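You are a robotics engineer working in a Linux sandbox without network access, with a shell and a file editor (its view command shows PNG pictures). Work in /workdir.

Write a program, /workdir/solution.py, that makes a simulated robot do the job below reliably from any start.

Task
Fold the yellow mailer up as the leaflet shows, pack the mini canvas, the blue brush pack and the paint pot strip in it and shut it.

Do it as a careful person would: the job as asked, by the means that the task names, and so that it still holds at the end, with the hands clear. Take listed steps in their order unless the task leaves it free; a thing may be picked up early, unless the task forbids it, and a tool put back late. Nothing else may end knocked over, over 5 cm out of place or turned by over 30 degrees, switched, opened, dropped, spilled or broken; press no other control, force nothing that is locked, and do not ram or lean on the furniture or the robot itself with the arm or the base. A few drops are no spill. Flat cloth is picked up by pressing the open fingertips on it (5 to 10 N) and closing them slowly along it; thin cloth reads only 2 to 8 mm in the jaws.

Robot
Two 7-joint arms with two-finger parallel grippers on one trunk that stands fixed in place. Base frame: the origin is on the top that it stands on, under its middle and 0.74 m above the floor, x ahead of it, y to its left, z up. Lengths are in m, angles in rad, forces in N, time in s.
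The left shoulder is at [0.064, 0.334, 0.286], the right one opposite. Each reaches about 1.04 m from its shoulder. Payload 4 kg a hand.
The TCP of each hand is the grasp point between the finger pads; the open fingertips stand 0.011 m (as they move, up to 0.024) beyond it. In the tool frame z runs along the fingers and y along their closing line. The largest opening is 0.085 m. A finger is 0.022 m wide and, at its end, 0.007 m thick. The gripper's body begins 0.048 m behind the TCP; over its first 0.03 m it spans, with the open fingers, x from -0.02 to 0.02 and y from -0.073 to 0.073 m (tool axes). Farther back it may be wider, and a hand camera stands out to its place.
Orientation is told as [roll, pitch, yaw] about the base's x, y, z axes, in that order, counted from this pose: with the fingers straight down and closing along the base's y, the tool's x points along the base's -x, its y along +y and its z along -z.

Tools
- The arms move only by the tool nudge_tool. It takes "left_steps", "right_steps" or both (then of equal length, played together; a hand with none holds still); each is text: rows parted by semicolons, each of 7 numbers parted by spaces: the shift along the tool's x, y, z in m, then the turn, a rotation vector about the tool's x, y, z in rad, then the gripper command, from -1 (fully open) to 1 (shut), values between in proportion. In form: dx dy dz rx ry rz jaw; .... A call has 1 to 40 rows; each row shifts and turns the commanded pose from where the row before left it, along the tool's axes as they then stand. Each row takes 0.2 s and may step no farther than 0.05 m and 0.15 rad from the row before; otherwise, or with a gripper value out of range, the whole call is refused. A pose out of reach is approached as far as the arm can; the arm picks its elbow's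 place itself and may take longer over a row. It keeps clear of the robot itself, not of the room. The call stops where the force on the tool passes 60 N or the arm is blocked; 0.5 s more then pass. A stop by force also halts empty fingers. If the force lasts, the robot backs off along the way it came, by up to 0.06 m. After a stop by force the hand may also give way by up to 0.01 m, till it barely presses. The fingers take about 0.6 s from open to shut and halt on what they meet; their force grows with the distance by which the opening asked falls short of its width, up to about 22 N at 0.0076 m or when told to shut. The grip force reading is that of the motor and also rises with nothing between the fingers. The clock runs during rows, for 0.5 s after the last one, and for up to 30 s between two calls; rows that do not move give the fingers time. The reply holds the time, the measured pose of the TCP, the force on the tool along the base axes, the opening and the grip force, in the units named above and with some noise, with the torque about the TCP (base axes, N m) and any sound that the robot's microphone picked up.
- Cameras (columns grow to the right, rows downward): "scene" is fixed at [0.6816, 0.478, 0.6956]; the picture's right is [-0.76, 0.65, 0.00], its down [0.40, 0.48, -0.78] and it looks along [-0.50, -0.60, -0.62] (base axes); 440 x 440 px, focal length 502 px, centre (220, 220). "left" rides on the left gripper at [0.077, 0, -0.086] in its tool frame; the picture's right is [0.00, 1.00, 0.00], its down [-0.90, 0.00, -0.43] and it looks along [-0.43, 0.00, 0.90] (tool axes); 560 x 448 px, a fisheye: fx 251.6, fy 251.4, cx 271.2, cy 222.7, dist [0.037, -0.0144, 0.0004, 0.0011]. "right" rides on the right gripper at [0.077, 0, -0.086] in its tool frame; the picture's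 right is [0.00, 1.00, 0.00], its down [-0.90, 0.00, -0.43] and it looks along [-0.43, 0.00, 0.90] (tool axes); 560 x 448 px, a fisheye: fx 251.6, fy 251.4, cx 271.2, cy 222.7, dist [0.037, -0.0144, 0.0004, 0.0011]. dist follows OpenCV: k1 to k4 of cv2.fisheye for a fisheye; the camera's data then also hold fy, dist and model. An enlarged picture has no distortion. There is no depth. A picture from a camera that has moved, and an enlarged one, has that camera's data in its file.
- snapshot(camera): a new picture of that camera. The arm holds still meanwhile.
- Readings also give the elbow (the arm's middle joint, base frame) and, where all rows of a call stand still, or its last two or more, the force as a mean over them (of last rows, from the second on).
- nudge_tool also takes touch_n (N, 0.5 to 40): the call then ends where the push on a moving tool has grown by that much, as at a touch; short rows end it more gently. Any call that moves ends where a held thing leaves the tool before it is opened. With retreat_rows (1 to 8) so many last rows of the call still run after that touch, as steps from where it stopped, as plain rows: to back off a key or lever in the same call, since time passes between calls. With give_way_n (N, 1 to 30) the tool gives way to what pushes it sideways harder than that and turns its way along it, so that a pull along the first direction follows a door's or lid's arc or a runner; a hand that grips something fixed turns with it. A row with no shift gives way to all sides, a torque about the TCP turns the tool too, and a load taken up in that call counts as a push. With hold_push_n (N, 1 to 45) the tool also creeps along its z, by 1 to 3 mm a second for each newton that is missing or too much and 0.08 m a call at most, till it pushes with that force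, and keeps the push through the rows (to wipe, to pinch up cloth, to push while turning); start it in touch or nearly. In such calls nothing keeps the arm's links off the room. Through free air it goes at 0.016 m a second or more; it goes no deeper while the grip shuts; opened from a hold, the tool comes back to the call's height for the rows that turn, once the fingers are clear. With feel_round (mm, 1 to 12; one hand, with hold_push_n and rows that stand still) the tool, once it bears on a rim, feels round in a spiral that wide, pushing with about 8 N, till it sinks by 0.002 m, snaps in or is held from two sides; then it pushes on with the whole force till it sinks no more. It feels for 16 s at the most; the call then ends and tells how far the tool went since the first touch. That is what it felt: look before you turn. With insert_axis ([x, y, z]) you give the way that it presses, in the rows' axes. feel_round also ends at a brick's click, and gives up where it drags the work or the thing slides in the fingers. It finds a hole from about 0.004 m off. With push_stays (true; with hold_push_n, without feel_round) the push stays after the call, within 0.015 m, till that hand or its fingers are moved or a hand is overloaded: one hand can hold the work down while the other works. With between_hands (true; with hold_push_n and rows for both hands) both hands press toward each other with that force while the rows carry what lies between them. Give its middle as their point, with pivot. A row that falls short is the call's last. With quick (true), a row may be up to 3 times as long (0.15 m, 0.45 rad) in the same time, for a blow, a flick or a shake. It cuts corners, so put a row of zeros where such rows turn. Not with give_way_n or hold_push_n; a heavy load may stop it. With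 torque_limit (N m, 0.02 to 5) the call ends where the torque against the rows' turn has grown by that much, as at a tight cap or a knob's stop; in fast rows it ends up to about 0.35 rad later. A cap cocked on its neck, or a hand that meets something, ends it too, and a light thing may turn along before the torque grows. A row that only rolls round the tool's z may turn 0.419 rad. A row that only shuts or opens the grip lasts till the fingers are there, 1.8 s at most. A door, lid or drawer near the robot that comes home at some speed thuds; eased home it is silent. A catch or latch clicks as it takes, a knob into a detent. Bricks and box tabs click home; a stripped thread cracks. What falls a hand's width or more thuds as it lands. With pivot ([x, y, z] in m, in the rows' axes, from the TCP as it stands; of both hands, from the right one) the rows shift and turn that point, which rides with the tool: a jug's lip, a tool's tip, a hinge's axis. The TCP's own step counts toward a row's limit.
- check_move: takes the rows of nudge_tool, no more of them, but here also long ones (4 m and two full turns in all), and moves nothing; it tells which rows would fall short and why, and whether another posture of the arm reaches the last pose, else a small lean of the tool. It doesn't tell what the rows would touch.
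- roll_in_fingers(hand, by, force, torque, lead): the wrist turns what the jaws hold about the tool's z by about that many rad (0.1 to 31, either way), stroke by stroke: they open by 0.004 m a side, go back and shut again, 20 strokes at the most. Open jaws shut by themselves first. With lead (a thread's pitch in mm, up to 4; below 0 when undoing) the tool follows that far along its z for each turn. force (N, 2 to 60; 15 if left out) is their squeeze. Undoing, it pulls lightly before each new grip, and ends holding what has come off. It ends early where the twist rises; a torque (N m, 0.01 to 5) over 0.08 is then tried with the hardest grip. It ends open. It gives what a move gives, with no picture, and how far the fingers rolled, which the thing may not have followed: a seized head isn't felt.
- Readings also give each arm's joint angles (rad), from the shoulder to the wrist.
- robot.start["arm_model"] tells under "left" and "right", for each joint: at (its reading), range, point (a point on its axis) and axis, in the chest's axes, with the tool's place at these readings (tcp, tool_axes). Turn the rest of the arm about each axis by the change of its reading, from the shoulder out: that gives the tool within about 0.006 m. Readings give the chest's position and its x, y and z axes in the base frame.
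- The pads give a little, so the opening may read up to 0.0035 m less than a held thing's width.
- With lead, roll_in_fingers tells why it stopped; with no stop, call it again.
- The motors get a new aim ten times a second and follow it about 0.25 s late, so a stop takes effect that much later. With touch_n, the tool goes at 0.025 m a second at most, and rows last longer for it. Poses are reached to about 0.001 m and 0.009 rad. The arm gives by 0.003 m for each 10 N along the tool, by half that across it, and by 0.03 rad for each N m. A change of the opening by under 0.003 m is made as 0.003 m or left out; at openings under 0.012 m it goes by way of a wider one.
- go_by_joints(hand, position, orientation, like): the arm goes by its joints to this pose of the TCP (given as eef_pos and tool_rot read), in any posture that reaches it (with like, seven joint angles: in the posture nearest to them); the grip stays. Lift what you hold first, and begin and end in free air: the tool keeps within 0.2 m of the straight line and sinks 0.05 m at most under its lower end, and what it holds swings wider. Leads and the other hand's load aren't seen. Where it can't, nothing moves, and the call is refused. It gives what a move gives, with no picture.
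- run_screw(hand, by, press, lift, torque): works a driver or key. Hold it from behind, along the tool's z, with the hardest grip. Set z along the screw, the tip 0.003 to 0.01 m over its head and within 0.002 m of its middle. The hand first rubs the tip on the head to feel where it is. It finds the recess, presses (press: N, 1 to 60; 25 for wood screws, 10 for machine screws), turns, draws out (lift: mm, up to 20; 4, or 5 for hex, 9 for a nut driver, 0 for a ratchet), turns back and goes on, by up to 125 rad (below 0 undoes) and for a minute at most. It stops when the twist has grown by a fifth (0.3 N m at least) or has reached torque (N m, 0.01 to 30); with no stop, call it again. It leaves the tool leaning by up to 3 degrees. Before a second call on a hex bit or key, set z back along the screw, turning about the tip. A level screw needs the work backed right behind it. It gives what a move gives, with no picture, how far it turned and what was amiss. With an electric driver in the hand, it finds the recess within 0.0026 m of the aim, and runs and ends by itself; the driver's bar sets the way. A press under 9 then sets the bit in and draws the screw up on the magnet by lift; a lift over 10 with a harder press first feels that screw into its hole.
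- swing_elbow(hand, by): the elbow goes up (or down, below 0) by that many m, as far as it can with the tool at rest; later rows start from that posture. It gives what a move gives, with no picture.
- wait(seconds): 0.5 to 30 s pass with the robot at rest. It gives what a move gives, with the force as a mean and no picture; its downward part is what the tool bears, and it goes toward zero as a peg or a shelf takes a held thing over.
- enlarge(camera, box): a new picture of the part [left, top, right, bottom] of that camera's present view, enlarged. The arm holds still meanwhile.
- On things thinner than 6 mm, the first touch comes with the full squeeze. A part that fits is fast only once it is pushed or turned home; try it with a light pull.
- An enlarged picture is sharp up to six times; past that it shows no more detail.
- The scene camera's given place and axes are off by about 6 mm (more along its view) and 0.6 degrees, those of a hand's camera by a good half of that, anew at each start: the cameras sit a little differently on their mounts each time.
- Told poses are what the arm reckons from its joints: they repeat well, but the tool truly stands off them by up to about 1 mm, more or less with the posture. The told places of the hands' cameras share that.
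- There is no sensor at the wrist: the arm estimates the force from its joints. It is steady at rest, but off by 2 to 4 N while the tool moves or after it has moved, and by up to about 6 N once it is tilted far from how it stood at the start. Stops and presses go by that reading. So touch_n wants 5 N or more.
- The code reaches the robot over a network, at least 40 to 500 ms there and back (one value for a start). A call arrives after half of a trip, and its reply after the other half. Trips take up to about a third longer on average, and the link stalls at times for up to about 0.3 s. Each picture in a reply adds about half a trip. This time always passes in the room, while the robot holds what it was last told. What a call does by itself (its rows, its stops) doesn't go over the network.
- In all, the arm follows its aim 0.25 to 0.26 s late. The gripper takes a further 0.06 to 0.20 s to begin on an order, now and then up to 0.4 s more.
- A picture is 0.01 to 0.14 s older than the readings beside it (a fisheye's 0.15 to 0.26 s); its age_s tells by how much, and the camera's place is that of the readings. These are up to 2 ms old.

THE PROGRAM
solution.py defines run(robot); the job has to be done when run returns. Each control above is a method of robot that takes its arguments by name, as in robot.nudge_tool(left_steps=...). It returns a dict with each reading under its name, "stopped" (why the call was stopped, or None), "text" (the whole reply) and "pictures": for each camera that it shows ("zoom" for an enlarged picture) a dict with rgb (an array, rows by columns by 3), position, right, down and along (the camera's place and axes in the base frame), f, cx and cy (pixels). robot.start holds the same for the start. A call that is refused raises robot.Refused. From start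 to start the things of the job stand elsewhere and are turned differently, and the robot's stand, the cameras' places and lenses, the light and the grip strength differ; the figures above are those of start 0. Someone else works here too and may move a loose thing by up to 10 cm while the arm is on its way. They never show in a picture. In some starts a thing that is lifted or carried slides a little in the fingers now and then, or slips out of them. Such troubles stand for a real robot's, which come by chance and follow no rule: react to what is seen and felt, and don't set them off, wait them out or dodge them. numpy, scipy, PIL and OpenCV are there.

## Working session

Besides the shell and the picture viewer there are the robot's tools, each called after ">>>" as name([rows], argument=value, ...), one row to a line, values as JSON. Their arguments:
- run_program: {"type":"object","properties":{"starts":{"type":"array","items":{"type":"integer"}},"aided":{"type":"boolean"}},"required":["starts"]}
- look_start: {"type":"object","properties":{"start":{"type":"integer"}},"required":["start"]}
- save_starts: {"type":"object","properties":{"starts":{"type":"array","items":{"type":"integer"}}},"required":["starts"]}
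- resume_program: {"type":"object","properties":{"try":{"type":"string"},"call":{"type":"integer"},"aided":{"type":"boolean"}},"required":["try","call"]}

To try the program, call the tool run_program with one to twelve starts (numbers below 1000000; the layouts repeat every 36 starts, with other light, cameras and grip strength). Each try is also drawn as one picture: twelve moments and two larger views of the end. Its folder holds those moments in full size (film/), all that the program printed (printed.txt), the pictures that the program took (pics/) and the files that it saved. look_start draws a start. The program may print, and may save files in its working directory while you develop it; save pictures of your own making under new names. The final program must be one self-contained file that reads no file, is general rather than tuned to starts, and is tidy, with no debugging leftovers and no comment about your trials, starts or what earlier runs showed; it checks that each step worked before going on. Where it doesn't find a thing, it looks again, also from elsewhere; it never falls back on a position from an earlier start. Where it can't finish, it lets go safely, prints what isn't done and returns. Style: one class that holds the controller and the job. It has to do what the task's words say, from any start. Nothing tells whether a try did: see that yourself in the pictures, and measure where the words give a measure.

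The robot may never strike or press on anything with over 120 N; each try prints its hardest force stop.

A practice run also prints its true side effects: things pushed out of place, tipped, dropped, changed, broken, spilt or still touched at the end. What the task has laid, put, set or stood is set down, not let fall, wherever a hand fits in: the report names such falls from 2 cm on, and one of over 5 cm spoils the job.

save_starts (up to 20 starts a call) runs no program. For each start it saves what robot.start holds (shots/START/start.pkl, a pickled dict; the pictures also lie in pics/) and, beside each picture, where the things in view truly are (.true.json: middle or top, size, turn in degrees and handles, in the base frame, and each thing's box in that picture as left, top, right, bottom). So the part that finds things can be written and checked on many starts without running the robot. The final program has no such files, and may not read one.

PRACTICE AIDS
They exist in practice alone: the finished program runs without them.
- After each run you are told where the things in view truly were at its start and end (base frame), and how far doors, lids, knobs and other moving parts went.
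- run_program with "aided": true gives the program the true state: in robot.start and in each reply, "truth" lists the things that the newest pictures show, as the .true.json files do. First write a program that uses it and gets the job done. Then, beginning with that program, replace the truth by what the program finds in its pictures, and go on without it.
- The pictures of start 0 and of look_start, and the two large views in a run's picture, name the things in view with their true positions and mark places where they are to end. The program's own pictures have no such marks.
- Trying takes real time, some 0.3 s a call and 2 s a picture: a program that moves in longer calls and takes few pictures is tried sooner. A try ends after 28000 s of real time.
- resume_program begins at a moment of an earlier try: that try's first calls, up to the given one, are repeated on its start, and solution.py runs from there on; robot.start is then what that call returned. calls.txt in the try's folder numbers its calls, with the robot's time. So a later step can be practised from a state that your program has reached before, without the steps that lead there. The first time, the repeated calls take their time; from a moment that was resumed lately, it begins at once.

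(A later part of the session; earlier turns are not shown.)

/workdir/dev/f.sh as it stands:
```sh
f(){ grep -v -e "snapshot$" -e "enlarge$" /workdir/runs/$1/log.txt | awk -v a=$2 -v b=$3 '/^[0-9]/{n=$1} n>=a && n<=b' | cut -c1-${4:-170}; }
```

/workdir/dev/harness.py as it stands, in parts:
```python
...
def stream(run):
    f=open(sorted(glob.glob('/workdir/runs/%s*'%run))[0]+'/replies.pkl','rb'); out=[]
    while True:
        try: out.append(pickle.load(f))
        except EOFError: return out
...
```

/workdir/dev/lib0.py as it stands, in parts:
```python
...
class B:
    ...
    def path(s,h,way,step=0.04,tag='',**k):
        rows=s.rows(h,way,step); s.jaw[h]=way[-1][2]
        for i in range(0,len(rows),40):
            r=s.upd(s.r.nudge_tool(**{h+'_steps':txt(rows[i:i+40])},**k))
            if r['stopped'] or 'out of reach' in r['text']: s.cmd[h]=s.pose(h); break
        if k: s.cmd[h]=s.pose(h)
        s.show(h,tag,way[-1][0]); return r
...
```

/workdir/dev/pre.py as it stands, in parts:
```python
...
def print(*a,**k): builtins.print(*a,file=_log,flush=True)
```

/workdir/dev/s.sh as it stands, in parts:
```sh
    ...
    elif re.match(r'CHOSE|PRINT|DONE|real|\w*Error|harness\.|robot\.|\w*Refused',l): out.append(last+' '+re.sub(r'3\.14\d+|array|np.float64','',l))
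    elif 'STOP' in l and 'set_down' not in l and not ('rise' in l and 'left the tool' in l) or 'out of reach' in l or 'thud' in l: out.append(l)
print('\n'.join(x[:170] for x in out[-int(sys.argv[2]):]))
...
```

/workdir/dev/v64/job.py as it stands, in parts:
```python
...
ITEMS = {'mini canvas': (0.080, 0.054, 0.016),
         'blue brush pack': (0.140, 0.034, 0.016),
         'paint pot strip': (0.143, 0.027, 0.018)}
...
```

```bash
cd /workdir; bash dev/s.sh 064 25 | cut -c1-150; for d in runs/064*; do cat $d/printed.txt | tail -3; done
```

```text
== /workdir/runs/064_start105
35 CHOSE right [ 0.348 -0.405  0.023] ((, 0, 0),) n 12 top 0.32
42 CHOSE right [ 0.5   -0.665  0.32 ] (([ 0.5   , -0.665 ,  2.3562]),) n 13 top 0.32
120 281 raise_elbow<unwind swing_elbow right [-1.3 0.4 -1. 1.5 0.3 1.4 0.3] -> [-1. 0.3 -0.4 1.5 0.1 1.4 0.5] ['right hand out of reach, approached as
221 499 raise_elbow<approach swing_elbow left [1.1 0.5 0.5 1.6 -0.3 1.1 -2.1] -> [1. 0.5 0.3 1.6 -0.1 1.1 -2.2] ['left hand out of reach, approached a
308 665 raise_elbow<approach swing_elbow left [0. 0.4 -0.7 2. -0.9 0.4 0.2] -> [0.1 0.4 -0.6 2.1 -1. 0.5 0.3] ['left hand out of reach, approached as 
321 698 raise_elbow<unwind swing_elbow left [0.3 0.7 -1.1 1.2 -2.5 -1.6 1.8] -> [0.8 0.5 -0.2 1.2 -3.1 -1.5 2.2] ['left hand out of reach, approached 
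324 704 raise_elbow<unwind swing_elbow right [-0.4 0.4 0.7 1.4 -0.2 1.4 1. ] -> [-0.5 0.4 0.4 1.4 -0.2 1.4 0.9] ['right hand out of reach, approached 
339 733 raise_elbow<unwind swing_elbow left [-1.6 0.7 -1.8 1.7 -2.4 -1.6 2.9] -> [-1.6 0.6 -1.7 1.7 -2.6 -1.5 3.1] ['left hand out of reach, approache
344 CHOSE right [ 0.5   -0.666  0.023] ((, 0, 0),) n 11 top 0.32
366 CHOSE right [0.22  0.227 0.026] ((0, 0, 0),) n 30 top 0.32
376 816 put_in<pack R tip[301 43 48] e[31 53 2] F[-2 0 0] w0.0 STOP stopped in row 7 (right hand): the held thing left the tool; the commanded pose is
402 CHOSE left [0.24  0.121 0.026] ((, 0, 0),) n 23 top 0.32
424 CHOSE right [ 0.089 -0.567  0.029] ((0, -15, 0),) n 14 top 0.32
431 CHOSE right [ 0.14  -0.626  0.32 ] (([ 0.14  , -0.605 ,  4.7124]),) n 10 top 0.32
439 CHOSE right [ 0.14  -0.619  0.027] ((0, 0, 0),) n 24 top 0.32
486 1055 raise_elbow<approach swing_elbow right [-1.3 -0.7 -0.7 2.1 -0.5 1.7 -0.8] -> [-0.1 -0.3 -0.3 2.1 -0.1 1.4 -1.7] ['right hand out of reach, ap
493 1070 raise_elbow<approach swing_elbow left [0.1 0.3 -1.1 2.3 -0.4 0. 0.9] -> [0.7 0.2 -0.4 2.3 -1.4 0.3 1.9] ['left hand out of reach, approached 
507 1099 raise_elbow<approach swing_elbow left [1.4 0.4 0.8 2. -1.1 0.8 -1.6] -> [1.3 0.4 0.6 1.9 -1. 0.7 -1.6] ['left hand out of reach, approached a
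543 DONE
543 real 1466
== /workdir/runs/064_start108
37 CHOSE left [0.303 0.183 0.027] ((0, 0, 0),) n 19 top 0.32
44 CHOSE left [0.334 0.255 0.32 ] (([0.32 , 0.255, 0.   ]),) n 15 top 0.32
87 179 raise_elbow<approach swing_elbow left [0.7 0.8 -0.7 1.3 0.5 1.3 1.8] -> [0.9 0.7 -0.4 1.3 0.2 1.2 1.9] ['left hand out of reach, approached as 
200 373 raise_elbow<approach swing_elbow left [1.2 0.5 0.8 1.7 -0.5 1.4 -1.9] -> [0.9 0.4 0.3 1.7 -0.3 1.3 -2.1] ['left hand out of reach, approached 
271 487 raise_elbow<approach swing_elbow left [-0.5 0.4 -0.6 2. -0.7 1. 0.5] -> [-0.3 0.4 -0.3 2. -0.8 1. 0.6] ['left hand out of reach, approached as
303 CHOSE right [0.065 0.104 0.023] ((0, 0, -20),) n 31 top 0.32
313 CHOSE right [0.065 0.104 0.023] ((0, 0, -20),) n 31 top 0.32
318 CHOSE left [0.086 0.044 0.026] ((, -15, 20),) n 28 top 0.32
328 CHOSE left [0.085 0.042 0.026] ((, -15, 20),) n 28 top 0.32
339 CHOSE right [0.089 0.041 0.026] ((0, 25, 0),) n 26 top 0.32
346 CHOSE right [0.14  0.106 0.32 ] (([0.14  , 0.115 , 1.5708]),) n 16 top 0.32
355 CHOSE right [0.14  0.115 0.023] ((0, 0, 0),) n 29 top 0.32
377 CHOSE right [ 0.24  -0.531  0.026] ((, 0, 0),) n 8 top 0.32
399 CHOSE left [0.334 0.255 0.027] ((0, 0, 0),) n 15 top 0.32
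446 813 raise_elbow<approach swing_elbow right [-1.4 -0.8 -0.7 2.1 -0.5 1.7 -0.8] -> [0. -0.3 -0.2 2.1 -0.1 1.4 -1.8] ['right hand out of reach, appro
453 823 raise_elbow<approach swing_elbow left [0.2 0.3 -1. 2.3 -1. 0.1 1.5] -> [0.3 0.3 -0.8 2.3 -1.3 0.2 1.8] ['left hand out of reach, approached as
502 DONE
502 real 1214
== /workdir/runs/064_start110
37 CHOSE right [0.336 0.188 0.027] ((, 0, 0),) n 29 top 0.32
44 CHOSE right [0.25  0.245 0.32 ] (([0.26 , 0.255, 3.927]),) n 10 top 0.32
87 195 raise_elbow<approach swing_elbow left [0.7 0.8 -0.8 1.2 0.6 1.3 1.7] -> [0.9 0.7 -0.4 1.2 0.3 1.2 1.9] ['left hand out of reach, approached as 
200 392 raise_elbow<approach swing_elbow left [1.2 0.5 0.8 1.7 -0.5 1.4 -1.9] -> [0.8 0.4 0.2 1.7 -0.3 1.3 -2.1] ['left hand out of reach, approached 
242 FIT approach<raise_back_wall<fold_tray 273 [-1.3  0.  -0. ] rwt 9/1 riw 17/27
270 506 raise_elbow<approach swing_elbow left [-0.4 0.4 -0.5 1.9 -0.7 1. 0.5] -> [-0.3 0.4 -0.4 1.9 -0.8 1. 0.6] ['left hand out of reach, approached 
273 FIT approach<roll_side<lock_side 251 [ 3.   2.2 -0.1] fw 83/88 rbe 90/85 rwt 7/1 riw 18/27
305 CHOSE right [0.08  0.139 0.023] ((0, 0, 0),) n 31 top 0.32
328 CHOSE right [ 0.282 -0.579  0.026] ((0, 0, 0),) n 11 top 0.32
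350 CHOSE right [0.249 0.244 0.027] ((, 0, 0),) n 32 top 0.32
398 728 raise_elbow<approach swing_elbow right [-1.4 -0.8 -0.7 2.1 -0.5 1.7 -0.8] -> [-0.4 -0.4 -0.5 2.1 -0.2 1.4 -1.6] ['right hand out of reach, app
405 739 raise_elbow<approach swing_elbow left [0.2 0.3 -1. 2.3 -1.1 0.1 1.6] -> [0.3 0.2 -0.8 2.3 -1.3 0.2 1.8] ['left hand out of reach, approached a
431 780 raise_elbow<approach swing_elbow right [-0.4 -0.3 -0.6 2.1 -0.2 1.6 -1.6] -> [-0.2 -0.3 -0.5 2.1 -0.2 1.6 -1.7] ['right hand out of reach, app
455 DONE
455 real 1134
== /workdir/runs/064_start111
74 FIND blue brush pack 1.04 [ 225. -548.  237.] [36. 54.  0.]
76 158 raise_elbow<approach swing_elbow left [0.7 0.8 -0.8 1.2 0.6 1.3 1.4] -> [0.9 0.7 -0.4 1.2 0.2 1.3 1.6] ['left hand out of reach, approached as 
83 167 raise_elbow<approach swing_elbow right [0.3 0.7 -0.5 1.4 0.3 1.2 -0.2] -> [0.4 0.6 -0.3 1.4 0.2 1.2 -0.1] ['right hand out of reach, approached
137 265 raise_elbow<approach swing_elbow right [0.7 0.3 0.8 2.1 -0.2 1.2 -1.4] -> [0.4 0.2 0.4 2.1 -0.1 1.2 -1.5] ['right hand out of reach, approache
190 358 raise_elbow<approach swing_elbow left [1.2 0.5 0.7 1.7 -0.5 1.4 -1.9] -> [0.8 0.4 0.2 1.7 -0.3 1.3 -2.1] ['left hand out of reach, approached 
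233 FIT approach<raise_back_wall<fold_tray 247 [-3.2 -1.  -0.4] lbe 86/89 low 48/44
263 474 raise_elbow<approach swing_elbow left [-0.4 0.4 -0.5 2. -0.7 1. 0.5] -> [-0.3 0.4 -0.3 2. -0.8 1. 0.6] ['left hand out of reach, approached as
297 CHOSE left [0.148 0.222 0.025] ((0, 45, 0),) n 38 top 0.32
305 CHOSE left [0.33  0.125 0.32 ] (([0.34  , 0.135 , 0.7854]),) n 42 top 0.32
314 CHOSE right [0.34  0.135 0.023] ((0, 0, 0),) n 25 top 0.32
337 CHOSE right [ 0.225 -0.548  0.026] ((0, 0, 0),) n 34 top 0.32
342 CHOSE right [ 0.19  -0.601  0.026] ((, 0, 0),) n 32 top 0.32
355 FIT put_in<pack 245 [3.9 0.3 0.1]
365 CHOSE right [0.239 0.214 0.027] ((, 0, 0),) n 28 top 0.32
413 756 raise_elbow<approach swing_elbow right [-1.4 -0.7 -0.7 2.1 -0.5 1.7 -0.8] -> [-0.2 -0.4 -0.4 2.1 -0.1 1.4 -1.6] ['right hand out of reach, app
420 766 raise_elbow<approach swing_elbow left [0.2 0.3 -1. 2.3 -1. 0.1 1.5] -> [0.3 0.3 -0.8 2.3 -1.2 0.1 1.7] ['left hand out of reach, approached as
446 805 raise_elbow<approach swing_elbow right [-0.2 -0.3 -0.5 2.1 -0.2 1.6 -1.7] -> [-0.2 -0.3 -0.5 2.1 -0.2 1.5 -1.7] ['right hand out of reach, app
470 DONE
470 real 1205
== /workdir/runs/064_start114
139 274 raise_elbow<approach swing_elbow left [0.6 0.4 -0.5 1.8 0.2 1. -0.8] -> [0.7 0.4 -0.3 1.8 0.1 1. -0.7] ['left hand out of reach, approached as
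180 350 raise_elbow<approach swing_elbow left [0.8 0.7 -0.6 1.4 0.4 1.2 1.7] -> [1. 0.6 -0.3 1.4 0.2 1.2 1.9] ['left hand out of reach, approached as 
254 FIT measure<measure<fold_tray 326 [ 2.5  0.1 -0.1] low 45/0 liw 12/31
254 FIT measure<measure<fold_tray 411 [ 2.4  0.1 -0.1] lwt 8/0 liw 19/31
254 MEASURE ('outer', -1) 1 true 0.0 [9840, 927, 0, 3956, 7477, 9280, 10068, 10520, 11108, 12031, 12858, 13454, 13399, 13288]
258 FIT approach<lift_edge<bend_side 336 [ 2.3  0.2 -0.2] lwt 9/0 liw 19/31
268 FIT measure<measure<fold_tray 361 [ 2.1  0.4 -0.2] lwt 8/3 liw 21/32
291 FIT measure<measure<fold_tray 337 [ 2.9  0.8 -0.1] lwt 10/3 liw 23/32
293 538 raise_elbow<approach swing_elbow left [1.5 0.3 1.1 2.1 -0.3 1. -1.8] -> [1.4 0.2 0.9 2.1 -0.2 1. -1.9] ['left hand out of reach, approached as
296 FIT approach<lift_edge<bend_side 299 [ 2.3 -0.1 -0.1] lwt 9/3 liw 22/32
313 570 raise_elbow<approach swing_elbow right [-0.2 0.3 -0.8 2. 0.2 0.9 -0.8] -> [0. 0.2 -0.6 2. 0.1 0.9 -0.7] ['right hand out of reach, approached 
328 FIT pull<raise_back_wall<fold_tray 173 [1.1 0.8 0. ] lwt 12/2 liw 24/31
332 FIT pull<raise_back_wall<fold_tray 167 [3.3 1.1 0. ] rbe 86/89 lwt 11/2 liw 24/31
366 667 raise_elbow<unwind swing_elbow left [-0.5 0.4 -1.4 1.6 -2.7 -1.4 2.2] -> [-0.1 0.2 -0.8 1.6 -3. -1.3 2.5] ['left hand out of reach, approached
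386 CHOSE left [0.455 0.31  0.023] ((0, 0, 0),) n 12 top 0.32
396 724 put_in<pack L tip[389 -159 44] e[189 11 -1] F[1 0 1] w0.0 STOP stopped in row 6 (left hand): the held thing left the tool; the commanded pose 
421 CHOSE left [0.455 0.232 0.023] ((0, 0, 0),) n 15 top 0.32
443 CHOSE left [0.095 0.7   0.026] ((, 0, 0),) n 16 top 0.32
466 CHOSE left [0.174 0.587 0.027] ((, 0, 0),) n 12 top 0.32
512 919 raise_elbow<approach swing_elbow right [-1.3 -0.7 -0.7 2.1 -0.4 1.7 -0.8] -> [-0.4 -0.4 -0.4 2.1 -0.2 1.4 -1.6] ['right hand out of reach, app
519 930 raise_elbow<approach swing_elbow left [0.3 0.3 -0.9 2.3 -1.3 0.1 1.7] -> [0.5 0.2 -0.6 2.3 -1.4 0.2 1.9] ['left hand out of reach, approached 
533 952 raise_elbow<approach swing_elbow left [1.5 0.4 0.8 2. -1.1 0.8 -1.6] -> [1.4 0.4 0.7 2. -1. 0.7 -1.6] ['left hand out of reach, approached as 
546 970 raise_elbow<approach swing_elbow right [-0.4 -0.3 -0.6 2.1 -0.2 1.6 -1.6] -> [-0.1 -0.3 -0.4 2.1 -0.2 1.5 -1.8] ['right hand out of reach, app
570 DONE
570 real 1399
== /workdir/runs/064_start117
38 CHOSE right [0.367 0.154 0.027] ((, 0, 0),) n 26 top 0.32
45 CHOSE right [0.33  0.225 0.32 ] (([0.34 , 0.235, 3.927]),) n 10 top 0.32
109 233 raise_elbow<approach swing_elbow left [0.7 0.8 -0.8 1.2 0.5 1.3 1.5] -> [0.9 0.7 -0.3 1.2 0.2 1.3 1.7] ['left hand out of reach, approached as
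221 447 raise_elbow<approach swing_elbow left [1.3 0.5 0.8 1.7 -0.5 1.4 -1.9] -> [1. 0.4 0.4 1.7 -0.3 1.3 -2.1] ['left hand out of reach, approached a
294 583 raise_elbow<approach swing_elbow left [-0.5 0.4 -0.6 2.1 -0.8 0.9 0.5] -> [-0.3 0.3 -0.2 2.1 -0.9 1. 0.6] ['left hand out of reach, approached
327 CHOSE right [0.2   0.203 0.023] ((0, 0, 0),) n 28 top 0.32
337 673 put_in<pack R tip[308 8 45] e[38 18 -1] F[1 -1 1] w0.0 STOP stopped in row 14 (right hand): the held thing left the tool; the commanded pose i
363 CHOSE right [0.284 0.094 0.023] ((0, 0, 0),) n 25 top 0.32
386 CHOSE right [ 0.268 -0.563  0.026] ((, 0, 0),) n 16 top 0.32
399 FIT put_in<pack 313 [ 3.  -0.6  0.1]
409 CHOSE right [0.33  0.223 0.027] ((, 0, 0),) n 31 top 0.32
456 899 raise_elbow<approach swing_elbow right [-1.4 -0.7 -0.7 2. -0.4 1.7 -0.8] -> [0.1 -0.3 -0.2 2.1 -0.1 1.4 -1.8] ['right hand out of reach, appro
463 912 raise_elbow<approach swing_elbow left [0.2 0.3 -1. 2.3 -0.9 0.1 1.4] -> [0.3 0.3 -0.9 2.3 -1.2 0.1 1.7] ['left hand out of reach, approached a
512 DONE
512 real 1346
== /workdir/runs/064_start125
22 59 raise_elbow<unwind swing_elbow right [0.5 0.4 -0.7 1.4 0.3 1.4 0.3] -> [0.6 0.4 -0.6 1.4 0.2 1.4 0.4] ['right hand out of reach, approached as f
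38 CHOSE right [ 0.313 -0.282  0.026] ((, -15, 0),) n 16 top 0.32
45 CHOSE right [ 0.52 -0.49  0.32] (([ 0.52  , -0.485 ,  1.5708]),) n 33 top 0.32
59 CHOSE left [ 0.054 -0.177  0.027] ((0, 0, 0),) n 32 top 0.32
66 CHOSE left [0.3  0.49 0.32] (([0.3   , 0.475 , 1.5708]),) n 32 top 0.35
172 392 raise_elbow<approach swing_elbow left [0.9 0.8 -0.5 1.1 0.3 1.3 1.9] -> [0.9 0.8 -0.3 1.1 0.2 1.3 1.9] ['left hand out of reach, approached as
209 466 overbend<fold_front_ear R tip[-143 -61 48] e[-84 -9 -1] F[0 -1 0] w3.6 STOP stopped in row 3 (right hand): the held thing left the tool; the c
271 594 raise_elbow<approach swing_elbow left [1.3 0.4 0.9 1.8 -0.4 1.1 -1.8] -> [0.9 0.4 0.4 1.8 -0.2 1. -2. ] ['left hand out of reach, approached a
328 710 raise_elbow<approach swing_elbow left [-0.4 0.4 -0.6 2. -0.8 0.9 0.5] -> [-0.2 0.4 -0.3 2. -0.9 0.9 0.5] ['left hand out of reach, approached 
361 CHOSE right [ 0.52  -0.486  0.023] ((, 0, 0),) n 19 top 0.32
383 CHOSE left [0.176 0.44  0.028] ((0, 35, 0),) n 23 top 0.32
388 CHOSE left [0.173 0.442 0.028] ((, 35, 0),) n 23 top 0.32
393 CHOSE left [0.173 0.44  0.028] ((0, 35, 0),) n 23 top 0.32
400 CHOSE left [0.169 0.626 0.32 ] (([0.16  , 0.635 , 2.3562]),) n 41 top 0.32
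409 CHOSE left [0.16  0.635 0.026] ((0, 0, 0),) n 32 top 0.32
432 CHOSE left [0.303 0.483 0.027] ((0, 0, 0),) n 18 top 0.32
480 1051 raise_elbow<approach swing_elbow right [-1.4 -0.7 -0.7 2. -0.4 1.7 -0.8] -> [-0.4 -0.4 -0.5 2. -0.2 1.4 -1.6] ['right hand out of reach, appr
487 1064 raise_elbow<approach swing_elbow left [0.2 0.3 -1. 2.3 -1. 0.1 1.5] -> [0.3 0.3 -0.8 2.3 -1.3 0.1 1.8] ['left hand out of reach, approached a
513 1113 raise_elbow<approach swing_elbow right [-0.4 -0.3 -0.6 2.1 -0.2 1.6 -1.6] -> [-0.2 -0.3 -0.4 2.1 -0.2 1.5 -1.8] ['right hand out of reach, ap
536 DONE
536 real 1488
== /workdir/runs/064_start126
32 FIND blue brush pack 1.00 [ 275. -520.  157.] [ 9. 34.  2.]
72 FIND blue brush pack 1.01 [ 276. -522.  157.] [11. 32.  2.]
75 CHOSE right [0.267 0.184 0.027] ((, 0, 0),) n 27 top 0.32
82 CHOSE right [0.29  0.225 0.32 ] (([0.3  , 0.235, 3.927]),) n 12 top 0.32
93 FIND blue brush pack 1.01 [ 276. -527.  156.] [10. 27.  0.]
96 223 raise_elbow<approach swing_elbow left [0.7 0.8 -0.7 1.2 0.5 1.3 1.7] -> [0.9 0.7 -0.3 1.3 0.2 1.2 2. ] ['left hand out of reach, approached as 
103 234 raise_elbow<approach swing_elbow right [0.1 0.6 -0.5 1.4 0.3 1.2 -0.4] -> [0.2 0.6 -0.3 1.4 0.2 1.2 -0.3] ['right hand out of reach, approache
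210 452 raise_elbow<approach swing_elbow left [1.3 0.6 0.9 1.7 -0.6 1.4 -1.8] -> [0.8 0.4 0.2 1.7 -0.3 1.3 -2.1] ['left hand out of reach, approached 
281 583 raise_elbow<approach swing_elbow left [-0.4 0.4 -0.6 2. -0.7 1. 0.5] -> [-0.3 0.4 -0.4 2. -0.8 1. 0.6] ['left hand out of reach, approached as
313 CHOSE left [0.026 0.191 0.026] ((, 35, 0),) n 52 top 0.32
321 CHOSE left [0.34  0.107 0.32 ] (([0.34  , 0.095 , 1.5708]),) n 33 top 0.32
329 CHOSE right [0.34  0.095 0.023] ((0, 0, 0),) n 24 top 0.32
352 CHOSE right [ 0.266 -0.553  0.026] ((, 0, 0),) n 8 top 0.32
374 CHOSE right [0.291 0.223 0.027] ((, 0, 0),) n 30 top 0.32
396 808 raise_elbow<unwind swing_elbow right [-1.4 0.4 -1.1 1.6 0.3 1.4 0.2] -> [-1.1 0.2 -0.6 1.6 0.1 1.4 0.4] ['right hand out of reach, approached 
423 868 raise_elbow<approach swing_elbow right [-1.4 -0.7 -0.7 2.1 -0.4 1.7 -0.8] -> [-0.2 -0.4 -0.4 2.1 -0.1 1.4 -1.6] ['right hand out of reach, app
430 881 raise_elbow<approach swing_elbow left [0.2 0.3 -1. 2.3 -1. 0.1 1.5] -> [0.3 0.3 -0.9 2.3 -1.3 0.1 1.7] ['left hand out of reach, approached as
456 928 raise_elbow<approach swing_elbow right [-0.2 -0.3 -0.5 2.1 -0.2 1.6 -1.7] -> [0.4 -0.3 -0. 2.1 -0.1 1.5 -1.9] ['right hand out of reach, appro
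480 DONE
480 real 1316
== /workdir/runs/064_start127
56 CHOSE right [0.092 0.072 0.023] ((, 0, 0),) n 30 top 0.32
63 CHOSE right [0.14  0.135 0.32 ] (([0.14  , 0.135 , 4.7124]),) n 5 top 0.32
78 CHOSE left [0.346 0.222 0.027] ((, 0, 0),) n 16 top 0.32
85 CHOSE left [0.35  0.305 0.32 ] (([0.36  , 0.295 , 2.3562]),) n 8 top 0.32
99 223 raise_elbow<approach swing_elbow left [0.6 0.9 -1. 1.2 0.7 1.4 1.6] -> [0.8 0.7 -0.4 1.2 0.2 1.2 1.9] ['left hand out of reach, approached as f
212 426 raise_elbow<approach swing_elbow left [1.2 0.5 0.8 1.7 -0.5 1.4 -1.8] -> [0.9 0.4 0.3 1.7 -0.3 1.3 -2. ] ['left hand out of reach, approached 
284 551 raise_elbow<approach swing_elbow left [-0.5 0.4 -0.6 2. -0.7 0.9 0.5] -> [-0.3 0.4 -0.3 2. -0.8 1. 0.6] ['left hand out of reach, approached a
317 CHOSE right [0.145 0.134 0.023] ((, 0, 0),) n 29 top 0.32
340 CHOSE right [ 0.248 -0.635  0.026] ((0, 0, 0),) n 38 top 0.32
363 697 raise_elbow<unwind swing_elbow right [-1.5 0.3 -1.2 1.7 0.2 1.4 0.3] -> [-1.4 0.2 -1. 1.7 0.2 1.3 0.4] ['right hand out of reach, approached a
365 CHOSE left [0.35  0.302 0.027] ((, 0, 0),) n 13 top 0.32
411 781 raise_elbow<approach swing_elbow right [-1.3 -0.7 -0.7 2.1 -0.5 1.7 -0.8] -> [-0.4 -0.4 -0.5 2.1 -0.2 1.4 -1.6] ['right hand out of reach, app
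418 792 raise_elbow<approach swing_elbow left [0.2 0.3 -1. 2.3 -0.9 0.1 1.3] -> [0.3 0.3 -0.8 2.3 -1.2 0.1 1.7] ['left hand out of reach, approached a
444 835 raise_elbow<approach swing_elbow right [-0.4 -0.3 -0.6 2.1 -0.2 1.6 -1.6] -> [-0.2 -0.3 -0.4 2.1 -0.2 1.5 -1.8] ['right hand out of reach, app
467 DONE
467 real 1195
== /workdir/runs/064_start128
36 CHOSE left [0.255 0.014 0.023] ((, 0, 0),) n 25 top 0.32
43 CHOSE left [0.34  0.275 0.32 ] (([0.34  , 0.275 , 1.5708]),) n 14 top 0.32
58 CHOSE right [0.314 0.129 0.027] ((0, 0, 0),) n 25 top 0.32
65 CHOSE right [0.19  0.165 0.32 ] (([0.18  , 0.155 , 0.7854]),) n 7 top 0.32
131 269 raise_elbow<approach swing_elbow left [0.7 0.8 -0.6 1.2 0.4 1.3 1.7] -> [0.9 0.7 -0.3 1.2 0.2 1.3 1.9] ['left hand out of reach, approached as
138 279 raise_elbow<approach swing_elbow right [0.2 0.6 -0.4 1.4 0.3 1.2 -0.3] -> [0.3 0.6 -0.3 1.4 0.2 1.2 -0.2] ['right hand out of reach, approache
245 483 raise_elbow<approach swing_elbow left [1.3 0.5 0.8 1.7 -0.5 1.4 -1.8] -> [1.1 0.5 0.5 1.7 -0.4 1.3 -2. ] ['left hand out of reach, approached 
316 610 raise_elbow<approach swing_elbow left [-0.7 0.4 -0.8 2. -0.6 0.9 0.4] -> [-0.4 0.3 -0.4 2.1 -0.8 1. 0.6] ['left hand out of reach, approached 
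349 CHOSE left [0.342 0.277 0.023] ((, 0, 0),) n 24 top 0.32
359 CHOSE left [0.34  0.277 0.023] ((, 0, 0),) n 24 top 0.32
364 CHOSE right [0.263 0.307 0.026] ((0, 15, 0),) n 35 top 0.32
371 CHOSE right [0.34 0.21 0.32] (([0.34  , 0.215 , 1.5708]),) n 6 top 0.32
379 CHOSE right [0.34  0.215 0.023] ((0, 0, 0),) n 30 top 0.32
402 CHOSE right [ 0.216 -0.646  0.026] ((, 0, 0),) n 36 top 0.32
415 FIT put_in<pack 281 [ 3.6  1.3 -0.1]
424 823 raise_elbow<unwind swing_elbow right [-1.5 0.2 -1.2 1.7 0.2 1.4 0.3] -> [-1.4 0.2 -1. 1.7 0.2 1.3 0.4] ['right hand out of reach, approached a
426 CHOSE right [0.19  0.167 0.027] ((0, 0, 0),) n 28 top 0.32
448 862 raise_elbow<unwind swing_elbow right [-1.3 0.3 -1. 1.6 0.3 1.4 0.3] -> [-1.2 0.3 -0.8 1.6 0.2 1.4 0.4] ['right hand out of reach, approached a
475 920 raise_elbow<approach swing_elbow right [-1.4 -0.7 -0.7 2.1 -0.5 1.7 -0.8] -> [-0.3 -0.4 -0.4 2.1 -0.1 1.4 -1.6] ['right hand out of reach, app
482 932 raise_elbow<approach swing_elbow left [0.2 0.3 -1. 2.3 -1. 0. 1.4] -> [0.3 0.3 -0.8 2.3 -1.3 0.1 1.8] ['left hand out of reach, approached as 
508 976 raise_elbow<approach swing_elbow right [-0.3 -0.3 -0.5 2.1 -0.2 1.6 -1.7] -> [0. -0.3 -0.3 2.1 -0.2 1.5 -1.8] ['right hand out of reach, appro
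532 DONE
532 real 1288
== /workdir/runs/064_start129
46 CHOSE left [ 0.243 -0.202  0.023] ((0, 0, 0),) n 28 top 0.32
53 CHOSE left [0.48  0.335 0.32 ] (([0.48  , 0.335 , 5.4978]),) n 19 top 0.32
67 CHOSE left [ 0.021 -0.135  0.027] ((, 0, 0),) n 32 top 0.32
74 CHOSE left [0.21  0.585 0.32 ] (([0.22 , 0.595, 3.927]),) n 38 top 0.35
192 377 raise_elbow<approach swing_elbow left [0.8 0.7 -0.6 1.4 0.4 1.2 1.7] -> [1.1 0.6 -0.1 1.4 0. 1.2 2. ] ['left hand out of reach, approached as 
267 FIT measure<measure<fold_tray 304 [ 0.4  0.5 -0.1] low 44/0 lwt 3/-1 liw 12/28
267 FIT measure<measure<fold_tray 390 [ 0.2  0.5 -0.2] lwt 6/-1 liw 16/28
267 MEASURE ('outer', -1) 1 true 0.1 [9498, 0, 586, 4299, 7479, 9186, 9709, 10088, 10595, 11119, 11500, 11823, 12034, 12212]
271 FIT approach<lift_edge<bend_side 323 [ 0.9  0.7 -0.2] lwt 6/-1 liw 17/28
323 603 raise_elbow<approach swing_elbow right [-0.2 0.3 -0.8 2. 0.2 1. -0.8] -> [0.1 0.2 -0.5 2. 0.1 0.9 -0.7] ['right hand out of reach, approached 
364 676 raise_elbow<approach swing_elbow left [-0.8 0.2 -0.8 2.3 -0.8 0.9 0.6] -> [-0.5 0.2 -0.4 2.3 -0.9 1. 0.7] ['left hand out of reach, approached
367 FIT approach<roll_side<lock_side 132 [ 0.1 -0.9 -0.1] fw 78/88
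377 701 raise_elbow<unwind swing_elbow left [-0.4 0.3 -1.2 1.6 -2.8 -1.4 2.3] -> [-0.3 0.3 -1. 1.6 -2.9 -1.4 2.4] ['left hand out of reach, approached
397 CHOSE left [0.476 0.334 0.023] ((0, 0, 0),) n 12 top 0.32
420 CHOSE left [0.039 0.636 0.026] ((0, 0, 0),) n 18 top 0.32
443 CHOSE left [0.212 0.582 0.027] ((, 0, 0),) n 10 top 0.32
489 905 raise_elbow<approach swing_elbow right [-1.3 -0.7 -0.7 2.1 -0.4 1.7 -0.8] -> [0.1 -0.3 -0.2 2.1 -0.1 1.4 -1.8] ['right hand out of reach, appr
496 918 raise_elbow<approach swing_elbow left [0.1 0.3 -1. 2.3 -0.6 0.1 1.1] -> [0.7 0.2 -0.3 2.3 -1.4 0.3 1.9] ['left hand out of reach, approached a
510 940 raise_elbow<approach swing_elbow left [1.4 0.4 0.8 2. -1.1 0.8 -1.6] -> [1.4 0.4 0.7 2. -1. 0.7 -1.6] ['left hand out of reach, approached as 
546 DONE
546 real 1398
== /workdir/runs/064_start130
31 FIND blue brush pack 0.98 [ 278. -626.   -3.] [ 7. 32. -2.]
34 CHOSE right [0.353 0.012 0.023] ((0, 0, 0),) n 23 top 0.32
41 CHOSE right [0.26  0.215 0.32 ] (([0.26  , 0.215 , 1.5708]),) n 11 top 0.32
92 FIND blue brush pack 0.98 [ 276. -624.   -2.] [ 6. 34. -0.]
95 213 raise_elbow<approach swing_elbow left [0.7 0.8 -0.6 1.2 0.4 1.3 1.8] -> [0.9 0.7 -0.3 1.2 0.2 1.3 1.9] ['left hand out of reach, approached as 
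102 224 raise_elbow<approach swing_elbow right [0.2 0.6 -0.4 1.4 0.3 1.2 -0.4] -> [0.2 0.6 -0.3 1.4 0.2 1.2 -0.3] ['right hand out of reach, approache
148 319 overbend<fold_front_ear R tip[-127 -32 49] e[-68 19 1] F[-3 -2 -2] w3.6 STOP stopped in row 12 (right hand): the held thing left the tool; the
201 411 overbend<fold_front_ear L tip[141 -56 49] e[82 -6 1] F[3 -1 0] w3.6 STOP stopped in row 5 (left hand): the held thing left the tool; the comma
211 437 raise_elbow<approach swing_elbow left [1.3 0.5 0.8 1.7 -0.5 1.4 -1.8] -> [1. 0.5 0.5 1.7 -0.4 1.3 -2. ] ['left hand out of reach, approached a
280 559 raise_elbow<approach swing_elbow left [-0.7 0.5 -0.9 2. -0.5 0.8 0.3] -> [-0.2 0.3 -0.2 2. -0.9 1.1 0.6] ['left hand out of reach, approached 
313 CHOSE right [0.258 0.216 0.023] ((0, 0, 0),) n 30 top 0.32
336 CHOSE right [ 0.273 -0.656  0.026] ((0, 0, 0),) n 10 top 0.32
358 CHOSE right [0.111 0.078 0.027] ((, 0, 0),) n 30 top 0.32
380 739 raise_elbow<unwind swing_elbow right [-1.4 0.4 -1.2 1.6 0.4 1.4 0.2] -> [-1.1 0.2 -0.7 1.6 0.2 1.4 0.4] ['right hand out of reach, approached 
407 799 raise_elbow<approach swing_elbow right [-1.4 -0.7 -0.7 2.1 -0.5 1.7 -0.8] -> [-0.2 -0.4 -0.4 2.1 -0.1 1.4 -1.6] ['right hand out of reach, app
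414 811 raise_elbow<approach swing_elbow left [0.2 0.3 -1. 2.3 -1. 0. 1.5] -> [0.3 0.3 -0.8 2.3 -1.4 0.1 1.8] ['left hand out of reach, approached as 
440 856 raise_elbow<approach swing_elbow right [-0.2 -0.3 -0.4 2.1 -0.2 1.6 -1.7] -> [-0.2 -0.3 -0.4 2.1 -0.2 1.6 -1.7] ['right hand out of reach, app
464 DONE
464 real 1277
```

View /workdir/runs/064_start114/film.png

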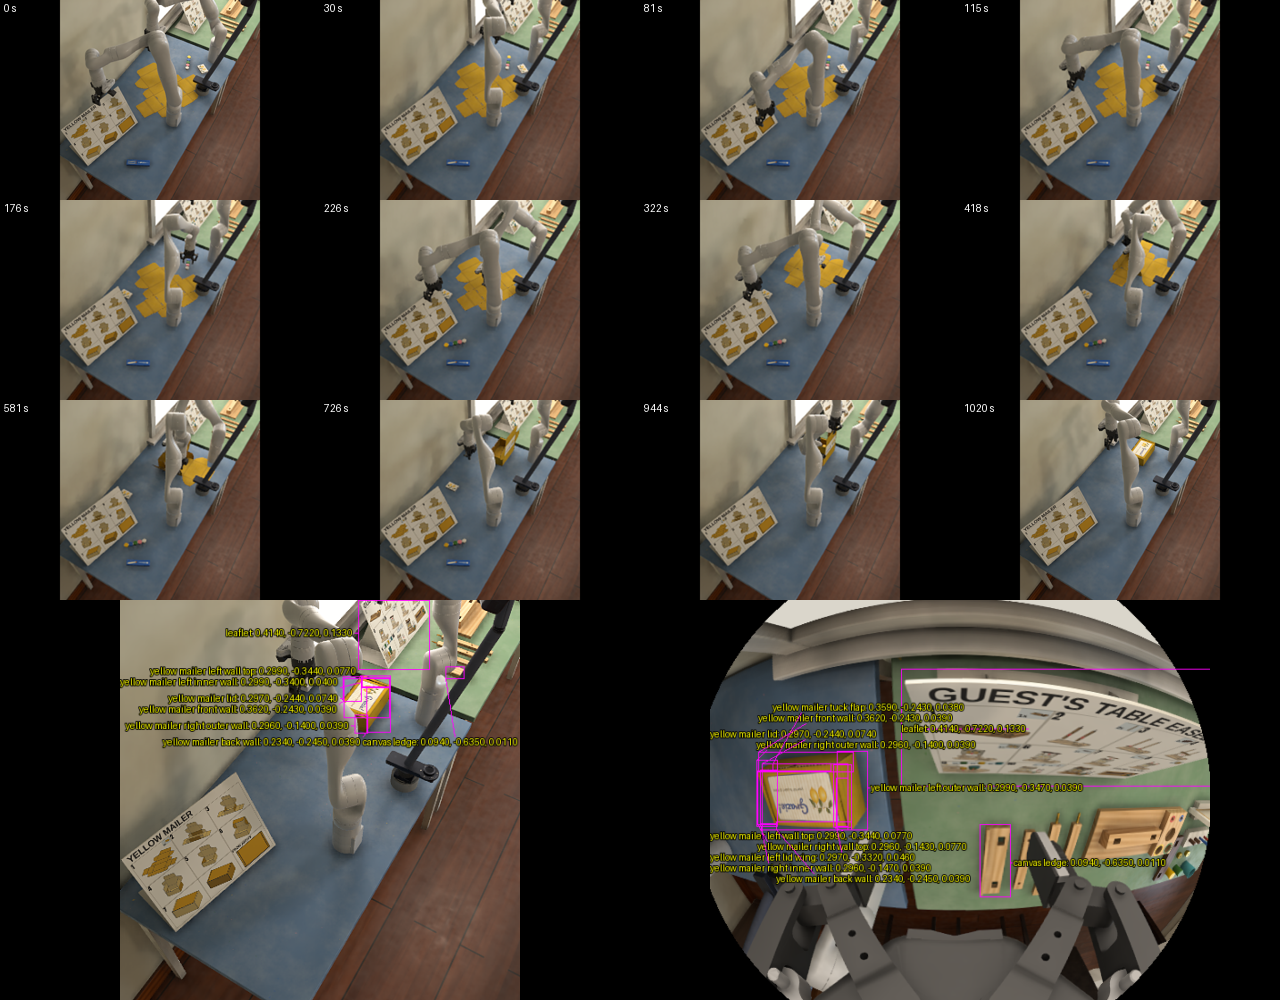

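```bash
cd /workdir; sed -i "s/or 'out of reach' in l or/or ('out of reach' in l and 'swing_elbow' not in l) or/" dev/s.sh; . dev/f.sh; f 064_start114 241 268 200; python - <<'E'
import sys; sys.path.insert(0,'/workdir/dev')
from harness import *
last=None
for i,r in enumerate(stream('064_start125')):
    for t in r[1].get('truth',[]):
        if t['name']=='leaflet' and t['centre'][1]>0 and (t['centre'],t['yaw'])!=last:
            last=(t['centre'],t['yaw']); print(i,r[0],r[1]['t'],last)
E
```

```text
241 451 approach<lift_edge R tip[-277 -1 175] e[0 -1 -1] F[1 -1 0] w0.0
FIT approach<lift_edge<bend_side 347 [2.1 0.1 0.2] 
245 455 approach<lift_edge R tip[-277 0 8] e[0 0 0] F[1 -1 1] w0.0
246 457 lift_edge<bend_side R tip[-272 -1 -2] e[-7 0 1] F[-14 2 1] w0.0
247 459 lift_edge<bend_side R tip[-256 -2 45] e[-4 -2 2] F[-9 -1 3] w0.0 liw=20 lwt=16 box(329, -140, 90, 0)
248 464 bend_side<fold_tray R tip[-89 0 109] e[0 0 1] F[0 0 -1] w0.0 lwt=0 liw=31 box(329, -138, 91, 0)
249 466 bend_side<fold_tray wait
250 469 bend_side<fold_tray R tip[-236 0 52] e[-1 0 0] F[2 1 -1] w0.0
251 470 rise<fold_tray R tip[-236 0 180] e[0 0 1] F[2 -1 -2] w0.0
FIT measure<measure<fold_tray 326 [ 2.5  0.1 -0.1] low 45/0 liw 12/31
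FIT measure<measure<fold_tray 411 [ 2.4  0.1 -0.1] lwt 8/0 liw 19/31
MEASURE ('outer', -1) 1 true 0.0 [9840, 927, 0, 3956, 7477, 9280, 10068, 10520, 11108, 12031, 12858, 13454, 13399, 13288]
255 473 approach<lift_edge R tip[-277 -1 174] e[-1 0 -1] F[1 0 1] w0.0
FIT approach<lift_edge<bend_side 336 [ 2.3  0.2 -0.2] lwt 9/0 liw 19/31
259 476 approach<lift_edge R tip[-277 1 9] e[0 1 1] F[0 -1 2] w0.0
260 478 lift_edge<bend_side R tip[-275 1 -2] e[-10 1 1] F[-24 4 0] w0.0
261 481 lift_edge<bend_side R tip[-252 1 44] e[0 1 1] F[-1 0 -1] w0.0 liw=39 lwt=4
262 486 bend_side<fold_tray R tip[-89 2 109] e[0 2 1] F[0 -1 2] w0.0 liw=56 lwt=10 low=78
263 488 bend_side<fold_tray wait
264 491 bend_side<fold_tray R tip[-235 2 52] e[0 1 0] F[2 -2 -1] w0.0 liw=32 lwt=3 low=39
265 492 rise<fold_tray R tip[-236 1 180] e[-1 1 1] F[3 -1 -1] w0.0
FIT measure<measure<fold_tray 361 [ 2.1  0.4 -0.2] lwt 8/3 liw 21/32
MEASURE ('outer', -1) 39 true 38.9 [0, 10310, 6777, 2895, 1281, 118, 1351, 2292, 3321, 4232, 5039, 5352, 5273, 5183]
0 start 0.0 ([0.5, 0.453, 0.133], -92.0)
195 nudge_tool 441.3 ([0.53, 0.398, 0.133], -95.0)
```

```bash
cd /workdir; . dev/f.sh; f 064_start125 165 200 200; python - <<'E'
import sys; sys.path.insert(0,'/workdir/dev')
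from harness import *
S=stream('064_start125')
for i,r in enumerate(S[165:200],165):
    print(i,r[0],r[1].get('t'),[ (t['centre'],t['yaw']) for t in r[1].get('truth',[]) if t['name']=='leaflet' and t['centre'][1]>0], r[1].get('left_eef_pos'), r[1].get('left_elbow'), r[1].get('left_contact_force'))
E
```

```text
167 370 rise<hover R tip[100 104 297] e[0 0 0] F[-1 -1 -2] w40.0
168 377 hover<withdraw R tip[-300 2 309] e[0 0 0] F[-2 -1 -2] w85.0
169 380 unwind<hover go_by_joints right [-1. 0.2 -0.7 1.7 0.1 1.3 0.3] -> [-0.6 0.1 -0.1 1.7 0. 1.3 0.4]
170 390 approach<hold_floor L tip[35 7 193] e[1 -1 -2] F[1 1 0] w85.0
171 391 approach<hold_floor L tip[1 41 187] e[1 -1 -2] F[0 -1 1] w85.0
172 392 raise_elbow<approach swing_elbow left [0.9 0.8 -0.5 1.1 0.3 1.3 1.9] -> [0.9 0.8 -0.3 1.1 0.2 1.3 1.9] ['left hand out of reach, approached as far as the arm can: row 1']
FIT approach<hold_floor<fold_tray 619 [-0.2 -1.1 -0.3] 
176 397 approach<hold_floor L tip[0 42 7] e[0 0 -1] F[2 2 2] w85.0
177 399 press<hold_floor L tip[-1 41 3] e[-1 -1 -5] F[7 4 20] w85.0
178 402 approach<lift_edge R tip[-22 -159 175] e[0 -1 -1] F[2 -1 -1] w0.0
FIT approach<lift_edge<fold_front_wall 393 [-0.1 -0.7 -0.3] 
182 406 approach<lift_edge R tip[-22 -157 8] e[0 1 0] F[0 -1 0] w0.0
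183 408 lift_edge<fold_front_wall R tip[-23 -149 -1] e[-1 -3 2] F[-2 -8 2] w0.0
184 411 lift_edge<fold_front_wall R tip[-24 -132 45] e[-2 -5 2] F[-4 -10 1] w0.0 fw=37 box(381, -192, 89, 0)
185 414 overbend<fold_front_wall R tip[-22 -21 33] e[0 -3 8] F[0 -5 13] w0.0 fw=143 lfe=-14 rfe=-14
186 423 overbend<fold_front_wall wait fw=145 lfe=-24 rfe=-24
187 425 overbend<fold_front_wall R tip[-22 -88 62] e[0 -1 1] F[2 -2 -1] w0.0 fw=86 lfe=-10 rfe=-10
188 427 rise<fold_tray R tip[-22 -88 177] e[0 0 1] F[0 -1 -2] w0.0
FIT measure<measure<fold_tray 439 [-0.2  0.2  0.2] 
MEASURE front 84 true 85.9 [0, 18569, 17938, 16625, 14287, 10907, 6836, 2441, 802, 94, 159, 913, 1976, 3814]
192 430 rise<hover R tip[-21 -90 296] e[0 0 0] F[0 -1 -1] w0.0
193 433 hover<withdraw R tip[-300 -3 309] e[0 0 0] F[0 -2 0] w85.0
194 436 rise<hover L tip[1 40 308] e[0 0 -1] F[1 1 1] w85.0
195 441 hover<withdraw L tip[300 4 310] e[0 -1 1] F[-1 0 1] w85.0
196 445 approach<hold_floor L tip[35 38 187] e[-1 0 -1] F[0 -1 1] w85.0
FIT approach<hold_floor<fold_tray 640 [-0.4 -0.3  0.2] 
200 449 approach<hold_floor L tip[35 39 8] e[1 1 0] F[0 1 2] w85.0
165 snapshot None [([0.5, 0.453, 0.133], -92.0)] None None None
166 enlarge None [([0.5, 0.453, 0.133], -92.0)] None None None
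167 nudge_tool 369.8 [([0.5, 0.453, 0.133], -92.0)] [0.352, 0.519, 0.3203] [0.0999, 0.346, 0.7041] [0.8, 0.8, 0.7]
168 nudge_tool 377.4 [([0.5, 0.453, 0.133], -92.0)] [0.352, 0.519, 0.3204] [0.0999, 0.346, 0.7041] [0.7, 0.7, 0.8]
169 go_by_joints 379.9 [([0.5, 0.453, 0.133], -92.0)] [0.352, 0.519, 0.3204] [0.0999, 0.346, 0.7041] [0.7, 0.7, 0.7]
170 nudge_tool 389.6 [] [0.3765, -0.156, 0.2038] [0.2678, 0.1271, 0.5902] [-0.5, 0.9, 0.5]
171 nudge_tool 390.8 [] [0.3423, -0.1895, 0.1982] [0.2599, 0.104, 0.5789] [1.1, 0.0, 1.3]
172 swing_elbow 392.3 [] [0.3421, -0.1895, 0.1985] [0.2451, 0.0979, 0.585] [-0.5, 1.2, 2.0]
173 snapshot None [] None None None
174 snapshot None [] None None None
175 enlarge None [] None None None
176 nudge_tool 396.6 [] [0.341, -0.1909, 0.0186] [0.2729, 0.0509, 0.5181] [-1.7, 1.8, 1.9]
177 nudge_tool 399.1 [] [0.3417, -0.1924, 0.014] [0.2731, 0.048, 0.5141] [-3.5, 7.2, 20.4]
178 nudge_tool 401.9 [] [0.3418, -0.1927, 0.0139] [0.2731, 0.048, 0.5141] [-3.2, 6.4, 19.8]
179 snapshot None [] None None None
180 snapshot None [] None None None
181 enlarge None [] None None None
182 nudge_tool 406.2 [] [0.3418, -0.1928, 0.0139] [0.2731, 0.048, 0.5141] [-3.0, 6.1, 19.9]
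183 nudge_tool 408.4 [] [0.3418, -0.1929, 0.0139] [0.2731, 0.048, 0.5141] [-2.8, 6.0, 19.8]
184 nudge_tool 411.1 [] [0.3411, -0.1937, 0.0139] [0.2729, 0.0471, 0.5139] [-3.6, 4.3, 19.2]
185 nudge_tool 414.1 [] [0.3411, -0.1937, 0.0139] [0.2729, 0.0471, 0.5139] [-3.6, 4.2, 19.1]
186 wait 423.0 [] [0.3411, -0.1938, 0.0139] [0.273, 0.0471, 0.5131] [-3.4, 4.1, 18.9]
187 nudge_tool 425.3 [] [0.3411, -0.1938, 0.0139] [0.273, 0.0471, 0.5131] [-3.4, 4.1, 19.1]
188 nudge_tool 426.9 [] [0.3411, -0.1938, 0.0139] [0.273, 0.0471, 0.5131] [-3.3, 4.0, 19.1]
189 snapshot None [] None None None
190 snapshot None [] None None None
191 enlarge None [] None None None
192 nudge_tool 430.5 [] [0.3412, -0.1939, 0.0139] [0.273, 0.0471, 0.5131] [-3.3, 3.8, 18.9]
193 nudge_tool 433.3 [] [0.3412, -0.1938, 0.0139] [0.273, 0.0471, 0.5131] [-3.3, 3.9, 18.9]
194 nudge_tool 435.8 [] [0.3408, -0.1907, 0.3191] [0.231, 0.1029, 0.5959] [-0.5, 0.7, 0.9]
195 nudge_tool 441.3 [([0.53, 0.398, 0.133], -95.0)] [0.3809, 0.1076, 0.3213] [0.1219, 0.273, 0.698] [0.3, -1.2, 1.2]
196 nudge_tool 444.6 [] [0.3433, -0.1572, 0.1986] [0.1721, 0.0872, 0.6101] [1.0, 0.2, 1.2]
197 snapshot None [] None None None
198 snapshot None [] None None None
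199 enlarge None [] None None None
```

```bash
cd /workdir; cat > dev/moved.py <<'E'
import sys; sys.path.insert(0,'/workdir/dev')
from harness import *
for d in sorted(glob.glob('/workdir/runs/%s*'%sys.argv[1])):
    seen={}; out=[]
    for i,r in enumerate(stream(os.path.basename(d))):
        for t in r[1].get('truth',[]):
            if t['name'].startswith('yellow mailer') or t['name'] in ITEMS: continue
            c=np.array(t['centre']); L=seen.setdefault(t['name'],[])
            k=min(range(len(L)),key=lambda j:np.linalg.norm(L[j]-c)) if L else None
            if k is None or np.linalg.norm(L[k]-c)>0.13: L.append(c)
            elif np.linalg.norm(L[k]-c)>0.0015 and t['name']=='leaflet': out.append('%d %s %s->%s'%(i,t['name'],L[k],c)); L[k]=c
    print(os.path.basename(d),out[:5])
E
python dev/moved.py 064; python dev/moved.py 057
```

```text
064_start105 []
064_start108 []
064_start110 []
064_start111 []
064_start114 ['385 leaflet [ 0.413 -0.72   0.133]->[ 0.414 -0.722  0.133]']
064_start117 []
064_start125 ['195 leaflet [0.5   0.453 0.133]->[0.53  0.398 0.133]']
064_start126 []
064_start127 []
064_start128 []
064_start129 []
064_start130 []
057_start72 []
057_start74 []
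057_start75 []
057_start77 []
057_start78 []
057_start81 []
057_start82 []
057_start83 []
057_start86 []
057_start87 []
057_start88 []
057_start90 []
```

```bash
cd /workdir; python - <<'E'
import sys; sys.path.insert(0,'/workdir/dev')
from harness import *
S=stream('064_start114'); last=None
for i,r in enumerate(S):
    v=[ (t['centre'],t['yaw'],t.get('size')) for t in r[1].get('truth',[]) if t['name']=='leaflet' and t['centre'][1]<0]
    if v and v!=last: print(i,r[0],v, 'prev seen',globals().get('prev')); last=v
    if v: prev=i
E
. dev/f.sh; f 064_start114 364 390 170
```

```text
2 nudge_tool [([0.413, -0.72, 0.133], -90.0, [0.42, 0.193, 0.265])] prev seen None
385 nudge_tool [([0.414, -0.722, 0.133], -90.0, [0.42, 0.193, 0.265])] prev seen 204
364 663 rise<hover L tip[99 1 297] e[-1 1 1] F[1 0 0] w16.1
365 665 hover<withdraw L tip[302 -42 309] e[0 0 0] F[1 1 -1] w84.8 box(324, -145, 87, 0)
366 667 raise_elbow<unwind swing_elbow left [-0.5 0.4 -1.4 1.6 -2.7 -1.4 2.2] -> [-0.1 0.2 -0.8 1.6 -3. -1.3 2.5] ['left hand out of reach, approached as far as the arm c
367 681 unwind<hover go_by_joints left [-0.1 0.2 -0.8 1.6 -3. -1.3 2.5] -> [0.4 0.1 -0.1 1.7 0. 1.3 -0.5]
368 683 rise<hover R tip[-99 -2 299] e[0 -1 4] F[0 -1 -1] w16.1 box(323, -144, 87, 0)
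369 685 hover<withdraw R tip[-297 -70 308] e[-1 1 0] F[2 -1 0] w84.8
370 688 unwind<hover go_by_joints right [0.3 0.1 0.7 1.7 -0.1 1.3 0.4] -> [-0.5 0.1 -0.1 1.7 0. 1.3 0.3]
371 693 approach<slide R tip[1 -64 178] e[1 0 0] F[0 -1 1] w40.3
FIT approach<slide<bring 347 [ 0.4 -0.6  0.1] 
375 696 approach<slide R tip[0 -64 40] e[0 1 0] F[1 0 1] w40.3
376 697 pinch<slide R tip[1 -65 40] e[1 0 0] F[1 1 1] w2.9 fw=90 box(324, -144, 87, 0)
377 699 slide<bring R tip[-94 -47 40] e[0 -1 0] F[2 -1 -1] w2.9 box(302, -241, 90, 0)
378 700 slide<bring R tip[1 -65 41] e[1 -1 0] F[2 0 -1] w40.0
379 702 rise<slide R tip[0 -65 177] e[0 0 -1] F[1 -1 -1] w40.0
FIT slide<bring<pack 307 [0.7 0.7 0. ] 
383 706 hover<park L tip[760 -47 312] e[0 2 3] F[1 1 1] w84.8
384 707 rise<hover R tip[0 -64 298] e[0 -1 0] F[1 0 -1] w40.0
385 712 hover<park R tip[-280 -48 308] e[-1 1 -1] F[1 -1 -1] w85.0
386 712 reaches<choose check_move ['every row is in reach']
CHOSE left [0.455 0.31  0.023] ((0, 0, 0),) n 12 top 0.32
387 715 pick<pack L tip[551 -155 108] e[1 -1 -1] F[1 0 1] w84.8
FIND mini canvas 1.34 [455. 310.   0.] [-1.  1.  2.]
389 717 pick<pack L tip[552 -155 34] e[2 -1 0] F[1 -1 1] w84.8
390 719 pick<pack L tip[552 -155 11] e[2 -1 -1] F[2 0 1] w84.8
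```

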